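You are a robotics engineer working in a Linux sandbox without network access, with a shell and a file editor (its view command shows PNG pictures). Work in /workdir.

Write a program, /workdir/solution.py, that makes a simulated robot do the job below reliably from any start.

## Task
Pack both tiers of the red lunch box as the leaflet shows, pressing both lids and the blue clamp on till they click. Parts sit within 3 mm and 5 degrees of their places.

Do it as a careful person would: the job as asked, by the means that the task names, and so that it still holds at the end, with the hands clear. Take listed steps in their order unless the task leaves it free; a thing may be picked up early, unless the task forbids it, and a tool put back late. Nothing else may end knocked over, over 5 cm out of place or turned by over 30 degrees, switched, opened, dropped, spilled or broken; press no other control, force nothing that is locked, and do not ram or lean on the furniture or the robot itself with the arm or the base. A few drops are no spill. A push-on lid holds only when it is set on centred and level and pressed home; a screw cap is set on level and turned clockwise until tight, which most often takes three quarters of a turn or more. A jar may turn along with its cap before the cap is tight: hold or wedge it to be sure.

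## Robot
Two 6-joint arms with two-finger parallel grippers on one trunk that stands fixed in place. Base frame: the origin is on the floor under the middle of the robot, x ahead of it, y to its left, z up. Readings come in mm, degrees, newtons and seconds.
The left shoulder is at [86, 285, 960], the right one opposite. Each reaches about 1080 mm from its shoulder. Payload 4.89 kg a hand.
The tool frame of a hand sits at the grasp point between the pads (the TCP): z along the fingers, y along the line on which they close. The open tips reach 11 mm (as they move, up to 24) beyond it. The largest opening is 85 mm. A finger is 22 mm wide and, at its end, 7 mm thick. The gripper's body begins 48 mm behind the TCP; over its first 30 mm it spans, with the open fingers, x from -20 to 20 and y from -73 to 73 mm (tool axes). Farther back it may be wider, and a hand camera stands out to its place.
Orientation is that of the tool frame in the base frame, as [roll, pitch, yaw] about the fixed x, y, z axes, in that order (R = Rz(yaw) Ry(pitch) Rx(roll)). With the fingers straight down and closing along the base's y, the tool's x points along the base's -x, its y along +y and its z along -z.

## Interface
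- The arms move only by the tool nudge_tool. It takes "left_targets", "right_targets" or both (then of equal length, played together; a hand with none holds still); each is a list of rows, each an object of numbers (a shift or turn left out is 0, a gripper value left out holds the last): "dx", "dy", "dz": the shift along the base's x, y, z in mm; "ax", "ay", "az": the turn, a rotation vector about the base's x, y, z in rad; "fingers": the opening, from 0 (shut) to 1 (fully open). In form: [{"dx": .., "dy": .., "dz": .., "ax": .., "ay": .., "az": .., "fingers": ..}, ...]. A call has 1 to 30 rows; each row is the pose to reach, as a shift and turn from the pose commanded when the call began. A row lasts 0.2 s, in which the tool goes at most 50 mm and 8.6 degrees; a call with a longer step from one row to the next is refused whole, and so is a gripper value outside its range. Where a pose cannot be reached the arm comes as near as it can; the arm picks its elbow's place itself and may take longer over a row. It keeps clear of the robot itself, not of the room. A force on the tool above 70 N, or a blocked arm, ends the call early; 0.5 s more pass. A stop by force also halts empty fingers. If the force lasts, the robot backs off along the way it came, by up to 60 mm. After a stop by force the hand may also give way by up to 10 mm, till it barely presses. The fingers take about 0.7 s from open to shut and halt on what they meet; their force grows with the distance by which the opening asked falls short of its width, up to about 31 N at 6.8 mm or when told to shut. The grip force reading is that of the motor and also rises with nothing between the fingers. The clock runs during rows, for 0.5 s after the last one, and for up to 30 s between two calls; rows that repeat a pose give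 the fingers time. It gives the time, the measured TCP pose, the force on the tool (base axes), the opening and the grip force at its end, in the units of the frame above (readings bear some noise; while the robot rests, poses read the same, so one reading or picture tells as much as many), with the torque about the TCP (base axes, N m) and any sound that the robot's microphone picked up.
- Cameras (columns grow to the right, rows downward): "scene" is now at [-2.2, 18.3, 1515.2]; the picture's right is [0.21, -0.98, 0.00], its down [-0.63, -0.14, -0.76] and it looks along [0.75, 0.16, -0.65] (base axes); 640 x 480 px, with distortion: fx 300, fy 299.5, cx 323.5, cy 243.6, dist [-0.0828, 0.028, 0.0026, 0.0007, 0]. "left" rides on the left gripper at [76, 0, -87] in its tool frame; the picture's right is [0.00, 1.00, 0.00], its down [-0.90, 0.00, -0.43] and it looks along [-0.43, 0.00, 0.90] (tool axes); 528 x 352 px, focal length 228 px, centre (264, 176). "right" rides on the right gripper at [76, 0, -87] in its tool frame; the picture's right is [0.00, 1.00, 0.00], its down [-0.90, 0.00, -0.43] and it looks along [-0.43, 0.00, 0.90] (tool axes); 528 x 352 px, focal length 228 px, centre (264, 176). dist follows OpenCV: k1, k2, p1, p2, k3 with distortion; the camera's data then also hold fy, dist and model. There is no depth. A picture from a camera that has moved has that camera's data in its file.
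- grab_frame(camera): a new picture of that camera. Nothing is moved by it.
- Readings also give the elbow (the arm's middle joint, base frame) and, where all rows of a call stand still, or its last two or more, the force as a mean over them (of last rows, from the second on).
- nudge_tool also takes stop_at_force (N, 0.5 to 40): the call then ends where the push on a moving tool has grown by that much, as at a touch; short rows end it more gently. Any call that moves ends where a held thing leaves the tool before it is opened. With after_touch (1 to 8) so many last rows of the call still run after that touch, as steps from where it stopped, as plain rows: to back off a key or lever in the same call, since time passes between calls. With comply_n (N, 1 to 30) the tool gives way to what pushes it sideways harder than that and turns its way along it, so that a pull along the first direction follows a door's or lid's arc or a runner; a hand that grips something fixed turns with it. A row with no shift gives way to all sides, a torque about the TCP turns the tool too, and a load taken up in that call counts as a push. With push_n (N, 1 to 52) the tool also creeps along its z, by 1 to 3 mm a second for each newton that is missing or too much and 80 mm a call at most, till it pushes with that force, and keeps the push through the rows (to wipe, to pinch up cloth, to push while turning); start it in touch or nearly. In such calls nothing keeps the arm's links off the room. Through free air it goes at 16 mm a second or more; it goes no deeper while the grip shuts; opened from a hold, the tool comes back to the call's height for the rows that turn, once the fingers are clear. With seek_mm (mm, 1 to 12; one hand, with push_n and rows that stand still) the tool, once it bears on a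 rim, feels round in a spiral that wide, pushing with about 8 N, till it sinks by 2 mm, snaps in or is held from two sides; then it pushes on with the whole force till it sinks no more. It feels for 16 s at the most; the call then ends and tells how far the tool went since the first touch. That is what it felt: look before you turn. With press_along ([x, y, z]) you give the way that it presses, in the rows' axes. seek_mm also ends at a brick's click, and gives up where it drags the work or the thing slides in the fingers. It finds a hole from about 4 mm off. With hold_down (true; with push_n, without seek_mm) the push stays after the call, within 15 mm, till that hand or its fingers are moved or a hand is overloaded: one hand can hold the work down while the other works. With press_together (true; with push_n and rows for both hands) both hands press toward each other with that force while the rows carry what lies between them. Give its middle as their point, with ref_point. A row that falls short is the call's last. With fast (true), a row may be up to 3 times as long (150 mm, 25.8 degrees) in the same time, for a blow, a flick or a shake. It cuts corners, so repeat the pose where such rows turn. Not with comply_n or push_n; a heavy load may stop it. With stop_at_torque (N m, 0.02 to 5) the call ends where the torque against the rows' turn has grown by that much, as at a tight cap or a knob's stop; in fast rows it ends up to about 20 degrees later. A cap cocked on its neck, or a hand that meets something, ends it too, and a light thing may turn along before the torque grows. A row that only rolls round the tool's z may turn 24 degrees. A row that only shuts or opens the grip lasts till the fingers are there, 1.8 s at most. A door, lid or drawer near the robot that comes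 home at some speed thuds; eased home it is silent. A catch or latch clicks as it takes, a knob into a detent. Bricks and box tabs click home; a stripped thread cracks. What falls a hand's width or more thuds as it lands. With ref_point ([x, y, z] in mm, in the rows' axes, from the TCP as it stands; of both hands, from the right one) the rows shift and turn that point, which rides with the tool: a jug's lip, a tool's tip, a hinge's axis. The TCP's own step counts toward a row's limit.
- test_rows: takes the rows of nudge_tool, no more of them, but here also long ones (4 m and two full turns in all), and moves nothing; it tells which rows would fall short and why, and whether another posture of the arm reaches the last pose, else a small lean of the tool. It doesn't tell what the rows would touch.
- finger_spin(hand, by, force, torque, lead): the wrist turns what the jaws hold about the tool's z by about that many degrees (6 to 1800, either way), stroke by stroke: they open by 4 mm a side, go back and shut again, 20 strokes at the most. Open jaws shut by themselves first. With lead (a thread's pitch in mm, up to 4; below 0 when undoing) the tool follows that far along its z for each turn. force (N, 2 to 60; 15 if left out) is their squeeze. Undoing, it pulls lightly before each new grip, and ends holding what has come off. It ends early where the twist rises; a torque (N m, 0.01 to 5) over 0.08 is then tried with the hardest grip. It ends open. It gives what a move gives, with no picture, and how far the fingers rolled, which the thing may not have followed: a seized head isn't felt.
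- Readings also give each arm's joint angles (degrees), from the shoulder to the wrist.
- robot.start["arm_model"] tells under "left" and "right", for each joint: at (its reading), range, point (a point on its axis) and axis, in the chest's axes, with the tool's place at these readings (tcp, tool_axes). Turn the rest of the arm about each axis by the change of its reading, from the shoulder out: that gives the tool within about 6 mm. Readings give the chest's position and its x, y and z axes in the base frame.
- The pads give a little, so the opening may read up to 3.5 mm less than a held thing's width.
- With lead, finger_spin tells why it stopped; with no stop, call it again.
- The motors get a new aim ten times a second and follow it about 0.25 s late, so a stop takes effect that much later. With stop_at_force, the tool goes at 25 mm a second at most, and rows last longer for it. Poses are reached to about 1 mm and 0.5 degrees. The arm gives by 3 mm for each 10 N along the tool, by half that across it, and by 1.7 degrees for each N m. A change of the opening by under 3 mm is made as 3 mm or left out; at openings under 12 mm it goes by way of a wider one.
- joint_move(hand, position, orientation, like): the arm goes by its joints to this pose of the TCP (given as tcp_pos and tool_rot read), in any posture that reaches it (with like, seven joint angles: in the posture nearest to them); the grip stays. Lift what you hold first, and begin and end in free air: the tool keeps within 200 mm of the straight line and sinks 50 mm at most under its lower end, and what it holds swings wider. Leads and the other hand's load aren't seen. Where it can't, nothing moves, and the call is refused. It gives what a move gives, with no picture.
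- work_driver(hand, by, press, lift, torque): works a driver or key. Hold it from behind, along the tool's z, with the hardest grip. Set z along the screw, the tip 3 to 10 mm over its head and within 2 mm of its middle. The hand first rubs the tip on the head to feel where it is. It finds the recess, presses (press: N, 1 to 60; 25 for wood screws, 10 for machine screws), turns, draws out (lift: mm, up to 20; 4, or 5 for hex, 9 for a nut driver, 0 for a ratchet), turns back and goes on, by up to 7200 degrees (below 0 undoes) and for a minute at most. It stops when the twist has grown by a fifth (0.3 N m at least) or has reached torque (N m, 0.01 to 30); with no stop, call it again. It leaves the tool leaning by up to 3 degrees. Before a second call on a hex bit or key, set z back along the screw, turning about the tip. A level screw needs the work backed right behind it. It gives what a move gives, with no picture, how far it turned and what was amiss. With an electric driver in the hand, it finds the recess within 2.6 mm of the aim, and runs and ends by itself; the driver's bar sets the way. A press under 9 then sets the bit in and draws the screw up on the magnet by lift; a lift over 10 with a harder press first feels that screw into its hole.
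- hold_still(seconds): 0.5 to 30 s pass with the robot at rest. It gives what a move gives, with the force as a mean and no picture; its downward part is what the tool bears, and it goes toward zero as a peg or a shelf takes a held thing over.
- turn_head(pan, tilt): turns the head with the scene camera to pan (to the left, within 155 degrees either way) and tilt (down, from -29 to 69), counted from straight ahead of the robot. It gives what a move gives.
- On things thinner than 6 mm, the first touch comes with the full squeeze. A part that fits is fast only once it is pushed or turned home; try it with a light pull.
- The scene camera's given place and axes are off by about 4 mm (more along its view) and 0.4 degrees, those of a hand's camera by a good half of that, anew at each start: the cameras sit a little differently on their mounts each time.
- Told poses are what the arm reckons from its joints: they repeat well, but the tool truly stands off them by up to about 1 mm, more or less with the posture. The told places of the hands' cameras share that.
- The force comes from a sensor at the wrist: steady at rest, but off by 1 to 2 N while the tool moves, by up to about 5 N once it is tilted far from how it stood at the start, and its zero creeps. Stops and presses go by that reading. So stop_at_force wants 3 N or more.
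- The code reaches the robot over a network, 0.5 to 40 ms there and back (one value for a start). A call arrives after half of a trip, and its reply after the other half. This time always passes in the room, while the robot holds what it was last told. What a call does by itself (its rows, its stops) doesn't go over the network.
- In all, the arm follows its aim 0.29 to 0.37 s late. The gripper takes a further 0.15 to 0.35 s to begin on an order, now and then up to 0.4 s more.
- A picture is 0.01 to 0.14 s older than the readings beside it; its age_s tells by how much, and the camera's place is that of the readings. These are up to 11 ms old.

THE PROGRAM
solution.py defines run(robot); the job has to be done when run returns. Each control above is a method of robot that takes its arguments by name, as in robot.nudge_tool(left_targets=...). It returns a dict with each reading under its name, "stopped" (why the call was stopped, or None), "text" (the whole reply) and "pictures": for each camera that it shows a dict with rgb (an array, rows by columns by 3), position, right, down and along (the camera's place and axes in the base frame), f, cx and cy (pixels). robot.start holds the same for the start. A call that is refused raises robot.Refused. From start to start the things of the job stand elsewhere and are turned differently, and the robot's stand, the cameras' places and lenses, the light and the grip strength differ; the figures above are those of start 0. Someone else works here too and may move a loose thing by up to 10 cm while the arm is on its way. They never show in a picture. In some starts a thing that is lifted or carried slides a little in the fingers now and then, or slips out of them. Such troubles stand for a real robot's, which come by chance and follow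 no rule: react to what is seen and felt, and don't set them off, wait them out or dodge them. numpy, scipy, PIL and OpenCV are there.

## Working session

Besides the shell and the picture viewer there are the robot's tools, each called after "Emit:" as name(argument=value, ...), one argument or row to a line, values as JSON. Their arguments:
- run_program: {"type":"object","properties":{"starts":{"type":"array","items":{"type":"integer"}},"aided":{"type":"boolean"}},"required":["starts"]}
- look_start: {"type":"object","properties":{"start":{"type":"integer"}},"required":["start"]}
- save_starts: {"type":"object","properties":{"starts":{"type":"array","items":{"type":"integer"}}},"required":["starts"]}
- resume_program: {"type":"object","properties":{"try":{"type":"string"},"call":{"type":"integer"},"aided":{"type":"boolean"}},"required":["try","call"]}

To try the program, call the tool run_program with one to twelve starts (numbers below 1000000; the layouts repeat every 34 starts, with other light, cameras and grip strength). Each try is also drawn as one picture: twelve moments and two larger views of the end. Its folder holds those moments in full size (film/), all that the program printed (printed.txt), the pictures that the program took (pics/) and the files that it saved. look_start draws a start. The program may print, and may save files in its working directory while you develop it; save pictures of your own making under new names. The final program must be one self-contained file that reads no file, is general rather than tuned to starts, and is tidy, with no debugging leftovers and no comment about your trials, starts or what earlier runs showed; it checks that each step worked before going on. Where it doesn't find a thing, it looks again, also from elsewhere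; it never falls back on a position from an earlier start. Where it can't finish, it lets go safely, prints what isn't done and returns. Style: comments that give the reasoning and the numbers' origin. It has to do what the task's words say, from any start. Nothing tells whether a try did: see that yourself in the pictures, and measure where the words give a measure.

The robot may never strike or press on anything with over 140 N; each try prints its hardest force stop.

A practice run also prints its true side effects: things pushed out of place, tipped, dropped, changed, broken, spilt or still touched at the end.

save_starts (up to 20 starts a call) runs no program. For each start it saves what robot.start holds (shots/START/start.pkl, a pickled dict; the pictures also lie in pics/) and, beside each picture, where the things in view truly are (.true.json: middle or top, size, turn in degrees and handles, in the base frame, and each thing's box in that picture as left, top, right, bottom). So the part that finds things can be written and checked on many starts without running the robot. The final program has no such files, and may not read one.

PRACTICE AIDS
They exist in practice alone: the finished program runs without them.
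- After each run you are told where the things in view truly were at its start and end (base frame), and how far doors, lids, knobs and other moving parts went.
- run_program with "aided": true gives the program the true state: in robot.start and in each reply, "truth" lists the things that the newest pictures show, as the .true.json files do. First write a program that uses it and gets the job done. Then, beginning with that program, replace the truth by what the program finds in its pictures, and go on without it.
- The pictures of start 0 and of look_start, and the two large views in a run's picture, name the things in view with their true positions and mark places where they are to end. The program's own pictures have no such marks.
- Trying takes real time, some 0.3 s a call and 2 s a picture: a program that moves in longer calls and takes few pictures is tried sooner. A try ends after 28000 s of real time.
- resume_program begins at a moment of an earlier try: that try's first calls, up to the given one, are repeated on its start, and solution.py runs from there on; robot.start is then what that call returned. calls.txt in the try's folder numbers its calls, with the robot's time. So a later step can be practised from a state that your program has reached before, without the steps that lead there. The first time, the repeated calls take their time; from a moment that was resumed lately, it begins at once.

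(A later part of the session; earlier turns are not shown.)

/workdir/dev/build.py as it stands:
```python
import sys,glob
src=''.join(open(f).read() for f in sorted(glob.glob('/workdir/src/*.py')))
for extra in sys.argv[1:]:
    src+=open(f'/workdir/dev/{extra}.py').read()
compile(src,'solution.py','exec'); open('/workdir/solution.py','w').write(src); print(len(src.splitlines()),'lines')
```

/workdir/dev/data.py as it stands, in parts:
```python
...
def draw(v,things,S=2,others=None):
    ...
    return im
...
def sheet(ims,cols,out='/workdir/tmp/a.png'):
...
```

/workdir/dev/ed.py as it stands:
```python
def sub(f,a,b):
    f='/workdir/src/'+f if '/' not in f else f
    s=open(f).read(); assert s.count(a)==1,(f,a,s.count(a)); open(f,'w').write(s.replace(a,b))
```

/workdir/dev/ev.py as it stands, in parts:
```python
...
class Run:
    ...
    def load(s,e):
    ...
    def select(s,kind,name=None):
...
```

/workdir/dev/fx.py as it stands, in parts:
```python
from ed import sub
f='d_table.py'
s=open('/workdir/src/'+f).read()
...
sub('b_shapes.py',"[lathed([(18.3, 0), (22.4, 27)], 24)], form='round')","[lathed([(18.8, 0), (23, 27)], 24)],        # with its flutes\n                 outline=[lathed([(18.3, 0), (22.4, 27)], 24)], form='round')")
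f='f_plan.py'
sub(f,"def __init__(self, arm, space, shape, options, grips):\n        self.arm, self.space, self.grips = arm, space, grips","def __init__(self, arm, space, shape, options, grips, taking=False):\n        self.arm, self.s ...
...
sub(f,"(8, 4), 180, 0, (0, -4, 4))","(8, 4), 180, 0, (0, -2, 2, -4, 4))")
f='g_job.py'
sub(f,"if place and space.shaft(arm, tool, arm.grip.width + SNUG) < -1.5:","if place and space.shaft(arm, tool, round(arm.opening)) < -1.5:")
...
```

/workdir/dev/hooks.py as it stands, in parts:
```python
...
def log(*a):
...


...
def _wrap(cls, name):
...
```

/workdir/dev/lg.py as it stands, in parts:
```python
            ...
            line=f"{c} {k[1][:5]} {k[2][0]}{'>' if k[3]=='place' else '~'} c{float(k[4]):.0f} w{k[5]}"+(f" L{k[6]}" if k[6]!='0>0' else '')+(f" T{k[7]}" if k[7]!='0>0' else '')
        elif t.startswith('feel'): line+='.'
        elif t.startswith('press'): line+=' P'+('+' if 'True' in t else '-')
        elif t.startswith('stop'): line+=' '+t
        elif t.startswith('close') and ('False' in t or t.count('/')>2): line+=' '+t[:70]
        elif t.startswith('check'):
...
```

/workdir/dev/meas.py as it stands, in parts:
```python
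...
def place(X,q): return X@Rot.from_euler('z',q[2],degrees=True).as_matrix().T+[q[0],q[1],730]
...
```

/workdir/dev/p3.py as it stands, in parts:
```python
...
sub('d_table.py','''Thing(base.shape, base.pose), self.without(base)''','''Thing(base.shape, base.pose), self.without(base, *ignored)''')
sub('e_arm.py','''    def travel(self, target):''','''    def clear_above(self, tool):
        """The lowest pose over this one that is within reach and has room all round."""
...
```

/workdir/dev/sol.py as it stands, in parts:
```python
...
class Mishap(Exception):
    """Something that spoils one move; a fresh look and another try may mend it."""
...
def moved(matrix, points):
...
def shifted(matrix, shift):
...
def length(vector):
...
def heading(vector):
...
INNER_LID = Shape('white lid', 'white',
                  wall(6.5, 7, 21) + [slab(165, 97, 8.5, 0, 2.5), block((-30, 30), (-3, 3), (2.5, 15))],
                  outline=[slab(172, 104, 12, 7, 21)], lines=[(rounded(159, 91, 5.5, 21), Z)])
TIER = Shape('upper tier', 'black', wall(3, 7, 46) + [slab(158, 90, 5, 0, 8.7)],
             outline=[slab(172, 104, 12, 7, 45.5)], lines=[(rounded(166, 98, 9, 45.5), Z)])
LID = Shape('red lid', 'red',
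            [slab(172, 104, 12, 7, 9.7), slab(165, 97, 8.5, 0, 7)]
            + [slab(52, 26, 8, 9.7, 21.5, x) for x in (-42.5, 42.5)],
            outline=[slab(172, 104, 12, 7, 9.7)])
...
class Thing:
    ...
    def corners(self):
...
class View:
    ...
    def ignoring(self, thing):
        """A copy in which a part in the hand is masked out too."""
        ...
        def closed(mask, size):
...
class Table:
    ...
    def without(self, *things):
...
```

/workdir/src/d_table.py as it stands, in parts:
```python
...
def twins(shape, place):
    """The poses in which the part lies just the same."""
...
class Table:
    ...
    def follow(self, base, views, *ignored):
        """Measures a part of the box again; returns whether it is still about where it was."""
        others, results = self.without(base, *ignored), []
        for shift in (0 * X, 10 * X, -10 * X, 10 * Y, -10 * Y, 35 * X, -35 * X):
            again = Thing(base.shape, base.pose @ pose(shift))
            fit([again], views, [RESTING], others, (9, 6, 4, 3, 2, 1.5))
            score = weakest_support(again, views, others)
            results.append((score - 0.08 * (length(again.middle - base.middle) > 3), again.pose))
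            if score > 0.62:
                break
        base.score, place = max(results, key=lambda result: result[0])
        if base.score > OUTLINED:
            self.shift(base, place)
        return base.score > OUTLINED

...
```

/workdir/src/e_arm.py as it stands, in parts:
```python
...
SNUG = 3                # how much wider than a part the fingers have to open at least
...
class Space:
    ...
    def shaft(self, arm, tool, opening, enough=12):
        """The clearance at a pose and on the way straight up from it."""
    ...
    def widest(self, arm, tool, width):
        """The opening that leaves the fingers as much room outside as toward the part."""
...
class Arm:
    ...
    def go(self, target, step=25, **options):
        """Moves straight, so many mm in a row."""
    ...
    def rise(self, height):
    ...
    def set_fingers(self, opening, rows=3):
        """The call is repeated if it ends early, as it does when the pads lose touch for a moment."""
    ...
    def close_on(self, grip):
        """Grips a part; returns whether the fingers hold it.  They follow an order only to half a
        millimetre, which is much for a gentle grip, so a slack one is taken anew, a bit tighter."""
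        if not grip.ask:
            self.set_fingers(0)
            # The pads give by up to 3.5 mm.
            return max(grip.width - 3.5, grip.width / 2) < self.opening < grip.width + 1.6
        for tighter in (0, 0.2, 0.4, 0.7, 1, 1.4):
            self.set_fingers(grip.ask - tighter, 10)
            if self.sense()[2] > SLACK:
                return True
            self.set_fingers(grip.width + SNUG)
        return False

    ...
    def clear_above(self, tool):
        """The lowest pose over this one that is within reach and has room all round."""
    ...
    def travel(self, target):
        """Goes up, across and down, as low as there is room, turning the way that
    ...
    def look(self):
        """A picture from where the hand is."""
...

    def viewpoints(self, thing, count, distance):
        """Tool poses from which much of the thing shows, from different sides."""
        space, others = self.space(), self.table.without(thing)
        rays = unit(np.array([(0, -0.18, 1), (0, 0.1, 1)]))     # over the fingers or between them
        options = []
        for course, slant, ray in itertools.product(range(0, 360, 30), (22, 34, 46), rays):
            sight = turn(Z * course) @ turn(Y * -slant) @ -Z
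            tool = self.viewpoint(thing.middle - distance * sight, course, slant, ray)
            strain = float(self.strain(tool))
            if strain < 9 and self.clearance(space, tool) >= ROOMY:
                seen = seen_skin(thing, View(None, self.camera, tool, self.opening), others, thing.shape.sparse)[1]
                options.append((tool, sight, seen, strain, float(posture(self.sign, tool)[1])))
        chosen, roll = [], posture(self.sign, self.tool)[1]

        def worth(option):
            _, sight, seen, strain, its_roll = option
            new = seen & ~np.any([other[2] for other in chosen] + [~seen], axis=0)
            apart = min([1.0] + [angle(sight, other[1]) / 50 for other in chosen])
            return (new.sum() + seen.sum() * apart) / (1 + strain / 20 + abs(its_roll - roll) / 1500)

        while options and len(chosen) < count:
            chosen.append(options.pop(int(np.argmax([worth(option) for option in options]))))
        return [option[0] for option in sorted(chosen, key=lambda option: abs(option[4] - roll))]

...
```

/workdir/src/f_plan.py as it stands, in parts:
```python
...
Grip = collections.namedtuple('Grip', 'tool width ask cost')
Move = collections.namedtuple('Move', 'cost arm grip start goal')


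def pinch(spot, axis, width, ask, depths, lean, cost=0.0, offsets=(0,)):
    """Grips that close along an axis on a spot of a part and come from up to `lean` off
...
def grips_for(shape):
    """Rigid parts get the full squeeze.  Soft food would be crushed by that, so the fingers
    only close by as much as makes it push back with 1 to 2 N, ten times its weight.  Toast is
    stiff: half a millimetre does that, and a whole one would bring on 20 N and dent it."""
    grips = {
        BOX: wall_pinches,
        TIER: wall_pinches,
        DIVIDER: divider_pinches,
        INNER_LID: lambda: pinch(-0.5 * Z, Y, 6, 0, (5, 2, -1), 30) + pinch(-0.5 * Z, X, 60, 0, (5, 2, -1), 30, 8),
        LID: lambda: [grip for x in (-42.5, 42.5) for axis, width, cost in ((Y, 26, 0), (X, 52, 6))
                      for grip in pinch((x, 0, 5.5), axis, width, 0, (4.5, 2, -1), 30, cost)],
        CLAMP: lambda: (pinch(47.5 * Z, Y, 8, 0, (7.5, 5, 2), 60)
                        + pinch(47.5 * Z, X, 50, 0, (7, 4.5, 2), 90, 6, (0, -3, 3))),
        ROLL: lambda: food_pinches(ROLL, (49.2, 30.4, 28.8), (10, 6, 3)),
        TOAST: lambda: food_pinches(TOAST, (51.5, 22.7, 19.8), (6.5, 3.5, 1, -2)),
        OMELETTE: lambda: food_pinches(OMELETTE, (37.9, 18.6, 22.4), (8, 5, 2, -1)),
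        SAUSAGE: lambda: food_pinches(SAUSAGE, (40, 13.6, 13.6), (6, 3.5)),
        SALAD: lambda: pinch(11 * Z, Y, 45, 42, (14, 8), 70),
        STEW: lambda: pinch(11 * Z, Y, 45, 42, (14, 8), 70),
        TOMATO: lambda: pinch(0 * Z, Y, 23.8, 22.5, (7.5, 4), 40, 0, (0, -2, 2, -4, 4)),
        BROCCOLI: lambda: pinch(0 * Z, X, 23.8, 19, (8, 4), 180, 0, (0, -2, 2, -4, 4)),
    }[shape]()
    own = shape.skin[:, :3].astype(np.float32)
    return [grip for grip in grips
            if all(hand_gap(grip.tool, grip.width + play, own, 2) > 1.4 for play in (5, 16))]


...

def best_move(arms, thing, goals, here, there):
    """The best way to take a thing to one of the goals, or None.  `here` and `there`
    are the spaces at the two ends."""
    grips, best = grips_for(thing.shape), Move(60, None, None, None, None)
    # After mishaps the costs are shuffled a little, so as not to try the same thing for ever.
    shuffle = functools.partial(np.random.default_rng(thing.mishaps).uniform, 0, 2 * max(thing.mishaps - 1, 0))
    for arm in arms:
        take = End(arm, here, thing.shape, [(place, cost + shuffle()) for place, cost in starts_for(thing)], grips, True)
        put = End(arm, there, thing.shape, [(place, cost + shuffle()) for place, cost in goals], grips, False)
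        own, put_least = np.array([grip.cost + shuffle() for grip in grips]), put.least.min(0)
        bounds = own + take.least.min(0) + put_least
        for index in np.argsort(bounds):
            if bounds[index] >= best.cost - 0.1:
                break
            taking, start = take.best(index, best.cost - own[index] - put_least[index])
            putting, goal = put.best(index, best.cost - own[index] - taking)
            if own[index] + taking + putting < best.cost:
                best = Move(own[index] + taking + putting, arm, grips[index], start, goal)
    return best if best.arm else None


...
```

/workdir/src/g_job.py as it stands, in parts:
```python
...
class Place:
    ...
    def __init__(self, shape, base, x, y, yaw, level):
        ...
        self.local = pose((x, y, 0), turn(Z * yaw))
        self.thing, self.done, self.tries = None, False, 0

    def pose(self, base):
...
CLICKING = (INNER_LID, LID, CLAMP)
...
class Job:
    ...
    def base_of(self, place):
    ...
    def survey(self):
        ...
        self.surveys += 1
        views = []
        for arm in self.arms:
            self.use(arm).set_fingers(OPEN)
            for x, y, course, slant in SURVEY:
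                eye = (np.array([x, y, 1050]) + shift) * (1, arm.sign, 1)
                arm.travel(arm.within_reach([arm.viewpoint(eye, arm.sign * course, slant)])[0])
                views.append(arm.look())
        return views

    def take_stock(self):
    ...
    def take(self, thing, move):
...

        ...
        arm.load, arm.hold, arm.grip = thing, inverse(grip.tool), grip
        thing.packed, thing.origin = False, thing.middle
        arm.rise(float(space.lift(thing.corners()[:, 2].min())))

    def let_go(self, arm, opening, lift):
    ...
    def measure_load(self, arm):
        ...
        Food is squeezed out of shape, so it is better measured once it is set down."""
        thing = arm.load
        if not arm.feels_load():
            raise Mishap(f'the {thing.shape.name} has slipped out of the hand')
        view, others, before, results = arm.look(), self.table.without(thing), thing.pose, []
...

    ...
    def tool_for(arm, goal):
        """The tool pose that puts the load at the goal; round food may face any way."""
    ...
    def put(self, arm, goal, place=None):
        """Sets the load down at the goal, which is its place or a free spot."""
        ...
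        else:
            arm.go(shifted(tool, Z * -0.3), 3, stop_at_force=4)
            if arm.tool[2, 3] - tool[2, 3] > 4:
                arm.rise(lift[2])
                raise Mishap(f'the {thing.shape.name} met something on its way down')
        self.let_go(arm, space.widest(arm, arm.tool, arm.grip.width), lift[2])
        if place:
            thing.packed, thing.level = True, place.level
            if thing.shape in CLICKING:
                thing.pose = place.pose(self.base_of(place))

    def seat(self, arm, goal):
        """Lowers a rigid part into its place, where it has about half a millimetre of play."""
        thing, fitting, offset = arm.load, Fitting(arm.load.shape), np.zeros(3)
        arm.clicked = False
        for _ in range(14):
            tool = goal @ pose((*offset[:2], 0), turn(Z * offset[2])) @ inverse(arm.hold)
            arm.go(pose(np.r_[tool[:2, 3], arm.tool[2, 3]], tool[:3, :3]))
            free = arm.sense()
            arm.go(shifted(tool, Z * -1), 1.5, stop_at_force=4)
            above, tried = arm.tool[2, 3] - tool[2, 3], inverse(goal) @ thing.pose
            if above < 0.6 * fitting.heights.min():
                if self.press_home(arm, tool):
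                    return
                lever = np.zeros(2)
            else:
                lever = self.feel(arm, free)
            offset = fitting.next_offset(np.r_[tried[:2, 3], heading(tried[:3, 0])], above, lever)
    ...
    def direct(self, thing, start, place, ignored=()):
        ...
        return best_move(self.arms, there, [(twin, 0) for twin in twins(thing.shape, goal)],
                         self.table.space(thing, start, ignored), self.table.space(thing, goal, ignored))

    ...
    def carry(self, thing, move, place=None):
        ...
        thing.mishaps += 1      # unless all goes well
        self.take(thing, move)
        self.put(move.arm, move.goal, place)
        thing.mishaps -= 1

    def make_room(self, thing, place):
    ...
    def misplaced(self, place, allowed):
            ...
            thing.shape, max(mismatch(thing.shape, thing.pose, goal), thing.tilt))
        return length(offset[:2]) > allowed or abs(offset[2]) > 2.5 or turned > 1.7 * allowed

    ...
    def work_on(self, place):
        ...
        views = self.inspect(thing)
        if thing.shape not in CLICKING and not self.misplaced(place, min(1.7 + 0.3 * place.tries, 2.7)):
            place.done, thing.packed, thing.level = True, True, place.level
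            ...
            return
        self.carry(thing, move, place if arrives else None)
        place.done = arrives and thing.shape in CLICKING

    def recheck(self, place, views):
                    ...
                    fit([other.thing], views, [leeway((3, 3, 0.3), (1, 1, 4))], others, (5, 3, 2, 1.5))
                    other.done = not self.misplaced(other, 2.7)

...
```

Emit:
resume_program(
  try="031_start102",
  call=132,
  aided=true,
)

```text
start 102: the program ran to its end; ended at 1180 s after 432 calls; force stops 0; side effects: none; picture: runs/032_start102/film.png
truly, at the start (base frame, mm): lunch box middle [755.0, 228.0, 753.0], turned -175.0 degrees; box divider middle [579.0, 204.0, 747.0], turned -176.0 degrees; side dish tier middle [723.0, 380.0, 753.0], turned -1.0 degrees; rice roll middle [730.0, -286.0, 745.0], turned -9.0 degrees; rice roll middle [951.0, 115.0, 745.0], turned 38.0 degrees; rice roll middle [885.0, -261.0, 745.0], turned 135.0 degrees; sesame toast finger middle [689.0, 107.0, 746.0], turned 60.0 degrees; sesame toast finger middle [732.0, -66.0, 752.0], turned -127.0 degrees; salad cup middle [916.0, 242.0, 743.0], turned -135.0 degrees; stew cup middle [675.0, 9.0, 755.0], turned -78.0 degrees; omelette slice middle [880.0, 139.0, 740.0], turned 11.0 degrees; omelette slice middle [587.0, -143.0, 742.0], turned 82.0 degrees; small sausage middle [854.0, -108.0, 751.0], turned 169.0 degrees; small sausage middle [987.0, -218.0, 739.0], turned 43.0 degrees; cherry tomato middle [593.0, -211.0, 741.0], turned -22.0 degrees; cherry tomato middle [710.0, -169.0, 753.0], turned -171.0 degrees
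truly, at the end (base frame, mm): lunch box middle [755.0, 227.0, 753.0], turned -175.0 degrees; box divider middle [730.0, 225.0, 751.0], turned 5.0 degrees; side dish tier middle [723.0, 380.0, 753.0], turned -1.0 degrees; rice roll middle [951.0, 115.0, 745.0], turned 38.0 degrees; sesame toast finger middle [689.0, 107.0, 746.0], turned 60.0 degrees; sesame toast finger middle [732.0, -66.0, 752.0], turned -127.0 degrees; salad cup middle [916.0, 242.0, 743.0], turned -135.0 degrees; stew cup middle [675.0, 9.0, 755.0], turned -78.0 degrees; omelette slice middle [880.0, 139.0, 740.0], turned 11.0 degrees; omelette slice middle [587.0, -143.0, 742.0], turned 82.0 degrees; small sausage middle [854.0, -108.0, 751.0], turned 169.0 degrees; small sausage middle [987.0, -218.0, 739.0], turned 43.0 degrees; cherry tomato middle [593.0, -211.0, 741.0], turned -22.0 degrees; cherry tomato middle [710.0, -169.0, 753.0], turned -171.0 degrees; broccoli floret middle [785.0, 62.0, 754.0], turned 34.0 degrees; broccoli floret middle [758.0, -184.0, 754.0], turned -141.0 degrees
```

```bash
cd /workdir/runs; cat 032*/out.txt
```

```text
start 67.3
n11 56: 47.6>47.6(3.1) 49.0>49.0(3.5) 49.3>49.3(3.3) 46.2>46.2(3.4) 47.3>47.3(3.1) 47.3>47.3(3.3) 47.3>47.3(3.4) 47.3>47.3(3.3) 46.2>46.2(3.3)
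n11 58: 47.6>47.6(3.3) 47.6>47.6(3.3) 47.6>47.6(3.5) 47.6>47.6(3.5) 49.0>49.0(3.3) 49.3>49.3(3.1) 47.3>47.3(3.3) 47.3>47.3(3.3) 49.6>49.6(3.3)
n11 62: 46.2>46.2(3.3) 47.6>47.6(3.5) 49.0>49.3(3.3) 49.3>49.6(3.5) 47.6>47.6(3.1) 47.6>47.3(3.3) 47.6>47.6(3.7) 49.0>49.0(3.3) 49.3>49.3(3.3)
n11 68: 47.3>47.3(3.5) 49.3>50.0(2.3)! 49.3>49.0(3.5) 49.6>49.3(3.5) 49.3>49.0(2.2)! 49.0>49.0(3.3) 49.3>49.3(3.3) 50.3>49.0(2.0)! 49.3>49.3(3.3)
n1 56: 50.3>49.0(1.8)! 49.3>49.3(1.3) 49.3>49.6(1.9)! 47.6>47.6(1.1) 49.0>49.0(1.3) 49.3>49.3(1.3) 49.3>49.6(1.3) 47.6>47.6(1.5) 47.3>47.3(1.6)
n1 58: 47.3>47.3(1.5) 49.3>49.6(1.3) 47.6>47.6(1.6) 49.3>49.0(1.3) 49.3>49.3(1.3) 47.3>47.3(1.1) 49.3>49.6(1.7)! 49.0>49.0(1.1) 49.3>49.3(1.3)
n1 62: 47.3>47.3(1.3) 49.3>49.6(1.3) 47.6>47.6(1.5) 47.3>47.3(1.3) 47.6>47.6(1.3) 47.6>47.6(1.5) 47.6>47.6(1.5) 47.6>47.6(1.2) 49.3>49.0(1.5)
n1 68: 49.3>49.3(1.3) 47.3>47.3(1.3) 49.6>49.6(1.5) 47.6>47.6(1.3) 49.0>49.3(1.5) 49.3>49.6(1.3) 47.6>47.6(1.6) 47.3>47.6(1.3) 47.3>47.3(1.3)
n2 56: 47.3>47.3(1.4) 49.6>49.6(1.5) 47.3>47.3(1.7) 47.3>47.3(1.8) 49.6>49.3(1.5) 47.6>47.3(1.7) 47.6>47.6(1.3) 49.0>49.0(1.5) 49.3>49.3(1.3)
n2 58: 49.3>49.6(1.5) 47.3>47.3(1.7) 47.3>47.6(2.0) 47.3>47.3(1.5) 47.3>47.3(1.5) 49.6>49.6(1.6) 47.6>47.6(1.3) 49.0>49.0(1.5) 49.3>49.3(1.5)
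n2 62: 49.6>50.0(1.5) 49.3>49.3(1.5) 49.6>49.6(1.5) 47.6>47.6(1.7) 47.3>47.3(1.7) 47.3>47.3(1.5) 47.3>47.3(1.7) 47.6>47.6(1.5) 48.3>48.3(1.5)
n2 68: 48.3>48.3(1.5) 48.3>48.3(1.5) 48.3>48.3(1.5) 48.3>48.3(1.5) 48.3>48.3(1.5) 48.3>48.3(1.5) 48.3>48.3(1.5) 48.3>48.3(1.5) 48.3>48.3(1.5)
```

```bash
cd /workdir/dev; cat > e38.py <<'EOF'
from ev import *
ims=[]
for a in sys.argv[1:]:
    run,call=a.split(':'); r=Run(run); e=min(r.select('follow'),key=lambda e:abs(e['call']-int(call)))
    T,t,vs=r.load(e)
    held=min(T.things[2:],key=lambda o:length(o.middle-vs[-1].tool[:3,3])); vs=[v.ignoring(held) for v in vs]
    v=vs[-1]; im=draw(v,[t],1,T.without(t,held)); im[v.free==0]//=2; ims.append(im)
sheet(ims,2)
EOF
python e38.py 031_start102:145 031_start109:165 031_start110:205 031_start109:235
```

```text
(no output)
```

View /workdir/tmp/a.png

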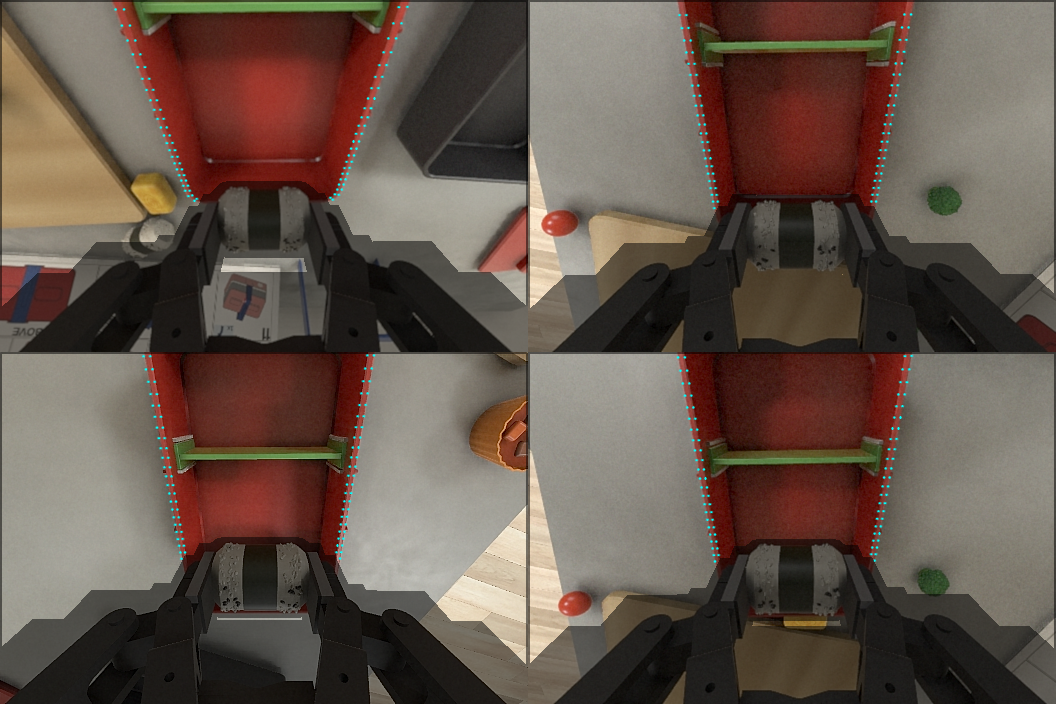

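```bash
cd /workdir/dev; cat > /tmp/p.py <<'EOF'
from ed import sub
# --- gentle grips
sub('e_arm.py', '''        """Grips a part; returns whether the fingers hold it.  They follow an order only to half a
        millimetre, which is much for a gentle grip, so a slack one is taken anew, a bit tighter."""''',
'''        """Grips a part; returns whether the fingers hold it.  A gentle grip starts slack and is
        taken anew, a bit tighter each time, since the fingers make no steps under 3 mm.""" '''.rstrip())
sub('e_arm.py', '''        for tighter in (0, 0.2, 0.4, 0.7, 1, 1.4):
            self.set_fingers(grip.ask - tighter, 10)
''', '''        for tighter in np.arange(0, 2.2, 0.3):
            self.set_fingers(grip.ask - tighter, 6)
''')
sub('f_plan.py', "(51.5, 22.7, 19.8)", "(52.1, 23.2, 20.3)")
sub('f_plan.py', "pinch(0 * Z, Y, 23.8, 22.5, (7.5, 4)", "pinch(0 * Z, Y, 24.6, 23.4, (7.5, 4)")
sub('f_plan.py', '''    only close by as much as makes it push back with 1 to 2 N, ten times its weight.  Toast is
    stiff: half a millimetre does that, and a whole one would bring on 20 N and dent it."""''',
'''    only close by as much as makes it push back with 1 to 2 N, ten times its weight.  Toast and
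    tomatoes are stiff: half a millimetre does that, and a whole one would bring on 20 N."""''')
# --- makeshift grips
sub('f_plan.py', "Move = collections.namedtuple('Move', 'cost arm grip start goal')\n",
"Move = collections.namedtuple('Move', 'cost arm grip start goal')\n"
"MAKESHIFT = 6           # a rigid part can swivel in a grip of this cost, which is only good for a detour\n")
sub('f_plan.py', "def best_move(arms, thing, goals, here, there):", "def best_move(arms, thing, goals, here, there, seating=False):")
sub('f_plan.py', "    grips, best = grips_for(thing.shape), Move(60, None, None, None, None)\n",
"    grips = [grip for grip in grips_for(thing.shape) if not seating or grip.cost < MAKESHIFT]\n"
"    best = Move(60, None, None, None, None)\n")
sub('g_job.py', "self.table.space(thing, start, ignored), self.table.space(thing, goal, ignored))",
"self.table.space(thing, start, ignored), self.table.space(thing, goal, ignored),\n                         thing.shape.form == 'flat')")
# --- overview before setting food down
sub('e_arm.py', "    def viewpoints(self, thing, count, distance):", '''    def overview(self, axes, thing):
        """The tool pose with this attitude from which all of a big part shows beyond the fingers."""
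        target = moved(self.camera.mount, 250 * np.array([0, -0.35, 1]))
        return pose(thing.middle + Z * thing.shape.half[2] - axes @ target, axes)

    def viewpoints(self, thing, count, distance):''')
sub('g_job.py', '''        views = []
        if place and thing.shape in (INNER_LID, TIER, LID):
            # It will hide its base, so that is measured from both sides first.  The hand keeps
            # its attitude, which makes the camera's errors the same for both.
            for side in (-1, 1):
                arm.travel(arm.clear_above(shifted(self.tool_for(arm, goal), lift + 15 * Z + side * 110 * goal[:3, 1])))
                views.append(arm.look().ignoring(thing))
        arm.travel(shifted(self.tool_for(arm, goal), lift))
''', '''        # From over the place too little of the base shows, so it is first seen from elsewhere.  The
        # hand keeps its attitude, which makes the camera's errors the same for the part and its base.
        hover, lookouts, views = shifted(self.tool_for(arm, goal), lift), [], []
        if place and thing.shape in (INNER_LID, TIER, LID):
            lookouts = [shifted(hover, 15 * Z + side * 110 * goal[:3, 1]) for side in (-1, 1)]
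        elif place and thing.shape.form != 'flat':
            lookouts = [arm.overview(hover[:3, :3], self.base_of(place))]
        for tool in lookouts:
            arm.travel(arm.clear_above(tool))
            views.append(arm.look().ignoring(thing))
        arm.travel(hover)
''')
sub('d_table.py', "score - 0.08 * (length", "score - 0.14 * (length")
# --- corrections in place
sub('g_job.py', '''        thing.packed, thing.origin = False, thing.middle
        arm.rise(float(space.lift(thing.corners()[:, 2].min())))
''', '''        thing.packed, thing.origin = False, thing.middle
''')
sub('g_job.py', '''        thing = arm.load
        lift = Z * self.table.space(thing, goal)''', '''        thing = arm.load
        arm.rise(float(self.table.space(thing, thing.pose).lift(thing.corners()[:, 2].min())))
        lift = Z * self.table.space(thing, goal)''')
sub('g_job.py', '''        else:
            arm.go(shifted(tool, Z * -0.3), 3, stop_at_force=4)
            if arm.tool[2, 3] - tool[2, 3] > 4:
                arm.rise(lift[2])
                raise Mishap(f'the {thing.shape.name} met something on its way down')
        self.let_go(arm, space.widest(arm, arm.tool, arm.grip.width), lift[2])
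        if place:
            thing.packed, thing.level = True, place.level
            if thing.shape in CLICKING:
                thing.pose = place.pose(self.base_of(place))
''', '''        else:
            arm.go(shifted(tool, Z * -0.3), 3, stop_at_force=4)
            if arm.tool[2, 3] - tool[2, 3] > 4:
                arm.rise(lift[2])
                raise Mishap(f'the {thing.shape.name} met something on its way down')
        self.let_go(arm, space.widest(arm, arm.tool, arm.grip.width), lift[2])

    def correction(self, thing, move):
        """The move's goal, if packed food can get there without being lifted out; else None."""
        goal = min(twins(thing.shape, move.goal), key=lambda twin: np.abs(twin - move.start).sum())
        way = moved(goal, thing.shape.corners) - moved(move.start, thing.shape.corners)
        if (thing.packed and thing.shape.form != 'flat' and np.linalg.norm(way, axis=1).max() < 8
                and self.table.space(thing, goal).shaft(move.arm, goal @ move.grip.tool, move.grip.width + SNUG) > -0.5):
            return goal
        return None

    def correct(self, arm, step):
        """Shifts the load by a small step, in its own axes.  That is more exact than setting it down
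        anew, since the step was measured against the box in the very same pictures."""
        thing, tool = arm.load, arm.load.pose @ step @ arm.grip.tool
        space = self.table.space(thing, tool @ arm.hold)
        arm.go(shifted(arm.aim, Z * 2))
        arm.go(shifted(tool, Z * 2), 2)
        arm.go(tool, 2, stop_at_force=4)
        self.let_go(arm, space.widest(arm, arm.tool, arm.grip.width), float(space.lift(thing.level)))
''')
sub('g_job.py', '''        self.take(thing, move)
        self.put(move.arm, move.goal, place)
        thing.mishaps -= 1
''', '''        near = self.correction(thing, move) if place else None
        self.take(thing, move)
        if near is None:
            self.put(move.arm, move.goal, place)
        else:
            self.correct(move.arm, inverse(move.start) @ near)
        thing.mishaps -= 1
        if place:
            thing.packed, thing.level = True, place.level
            place.arrivals += 1
            if thing.shape in CLICKING:
                thing.pose, place.done = place.pose(self.base_of(place)), True
''')
sub('g_job.py', '''        self.carry(thing, move, place if arrives else None)
        place.done = arrives and thing.shape in CLICKING
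''', '''        self.carry(thing, move, place if arrives else None)
''')
sub('g_job.py', "self.thing, self.done, self.tries = None, False, 0", "self.thing, self.done = None, False\n        self.tries = self.arrivals = 0")
sub('g_job.py', "min(1.7 + 0.3 * place.tries, 2.7)", "min(1.3 + 0.25 * place.arrivals, 2.5)")
sub('g_job.py', "turned > 1.7 * allowed", "turned > allowed + 1.6")
sub('g_job.py', "other.done = not self.misplaced(other, 2.7)", "other.done = not self.misplaced(other, 2.5)")
EOF
PYTHONPATH=. python /tmp/p.py; cat >> hooks.py <<'EOF'


@_wrap(Job, 'correct')
def _(f, job, arm, step):
    log(f'  correct by {step[:3, 3]} {heading(step[:3, 0]):.1f}')
    return f(job, arm, step)
EOF
sed -i "s/        elif t.startswith('feel'): line+='.'/        elif t.startswith('feel'): line+='.'\n        elif t.startswith('correct'): line+=' C'/; s/elif t.startswith('close') and ('False' in t or t.count('\/')>2)/elif t.startswith('close') and ('False' in t or t.count('\/')>6)/" lg.py; python build.py hooks; grep -n "def twins" -A3 ../src/d_table.py; python lg.py 031_start102 1095 1300 | grep -v '!' | cut -c1-130 | head -30
```

```text
2422 lines
38:def twins(shape, place):
39-    """The poses in which the part lies just the same."""
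40-    return [place @ pose(axes=turn(Z * a)) for a in range(0, 360, 15 if shape.form == 'round' else 180)]
41-
== 031_start102
[1099] locate clamp r15 True at [1031.5 356.9 787.5] s0.54 moved 1.1 (no truth) 
[1099] MOVE clamp left -> place c10.0 g7.0 w50 lean 20>20 tilt 0>0
[1105] close w50.0 True 46.9/37.0 
[1108] in hand s0.52 shift [-4. -0.6 3.9] turn [-0.5 -2.3 0.4] opening 46.9 (no truth)
[1108] follow red lid s0.57 moved [-0.9 -0.1 -0. ] 0.66 (no truth)
[1120] feel at [-0.2 -0.8 0.1] above 88.2 lever [31.4 38.5] F 4.5 -> [ 0.8 -0. -0. ]
[1132] feel at [ 0.1 -0.5 0.1] above 87.9 lever [96.7 4.7] F 0.5 -> [1.2 0.2 0.1]
[1146] feel at [ 1.1 -0.3 0.1] above 24.1 lever [51. 26.5] F 4.6 -> [ 1.1 -0. -0.1]
[1158] feel at [ 0.7 -0. -0.4] above 23.8 lever [54.6 31. ] F 5.5 -> [ 1.1 -0.2 -0. ]
[1170] feel at [ 0.7 -0.4 0.1] above 24.1 lever [56.4 17.6] F 4.5 -> [ 0.9 -1.3 -0.4]
[1182] feel at [ 0.8 -1.7 -0.3] above 23.8 lever [29.1 20.3] F 5.6 -> [ 0.9 -1.1 -0.3]
[1194] feel at [ 1.1 -0.9 -0.4] above 23.7 lever [37.5 29.4] F 3.8 -> [ 1.1 -3.5 -0.4]
[1206] feel at [ 1.2 -3.8 -0.4] above 23.5 lever [95.8 6.3] F 4.3 -> [ 1. -1.2 -0.5]
[1218] feel at [ 1. -1.7 -0.3] above 24.2 lever [51.7 12.9] F 4.5 -> [ 1.1 -3.7 -0.4]
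[1230] feel at [ 1.3 -3.7 -0.3] above 23.6 lever [90.2 86.2] F 3.3 -> [ 1.1 -3.5 -0.5]
[1242] feel at [ 1. -3.3 -0.4] above 23.7 lever [43. 49.2] F 4.6 -> [ 1. -4. -0.6]
[1254] feel at [ 1.4 -4.2 -0.8] above 23.4 lever [47. 5.] F 4.2 -> [ 1.1 -3.9 -0.6]
[1266] feel at [ 0.8 -3.8 -0.7] above 23.5 lever [ 70.8 -16.3] F 4.4 -> [ 1. -3.1 -0.2]
[1278] feel at [ 0.8 -2.9 -0.2] above 23.4 lever [33.1 53.2] F 5.2 -> [ 1. -3.2 -0.2]
[1280] >> Trying again: the clamp does not go in.
[1282] let go at bottom 0.0 F [-0.3 0.1 0.6] opening 50.0>66.0
[1289] locate clamp r15 True at [728.2 416.7 787.5] s0.54 moved 8.4 (no truth) 
[1289] MOVE clamp left -> place c2.0 g1.1 w8 lean 0>0 tilt 0>0
[1295] close w8.0 True 8.2/37.3 
[1298] in hand s0.62 shift [-0.1 0.2 0.4] turn [-0. 0.4 0.3] opening 8.2 (no truth)
[1298] follow red lid s0.50 moved [ 1.9 2.3 -0. ] -0.48 (no truth)
```

```bash
cd /workdir/dev; cat > /tmp/p.py <<'EOF'
from ed import sub
sub('g_job.py', "        thing.packed, thing.origin = False, thing.middle\n", "        thing.pose, thing.packed, thing.origin = arm.tool @ arm.hold, False, thing.middle\n")
EOF
PYTHONPATH=. python /tmp/p.py; python build.py hooks
cat > odd.sh <<'EOF'
# only the unusual lines of the runs' logs
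for d in ../runs/$1*; do python lg.py $(basename $d) | sed 's/ !left//g; s/ >>The lunch box is packed and closed./ DONE/' | grep -vE '^[0-9]+ \S+ +\S* ?[lr][>~] c[0-9]+ w[0-9]+( L[0-9>]+)?( T[0-9]+>[0-9]+)?\.{0,3}( P\+)?( C)?( ok)?( \(-?[01]\.[0-9]?,-?[01]\.[0-9]?,t[0-3]\))?$' | grep -v '^ stop' | sed -E 's/ c[0-9]+ w[0-9]+//; s/pics .*//' | cut -c1-${2:-170}; done
EOF
```

```text
2422 lines
```

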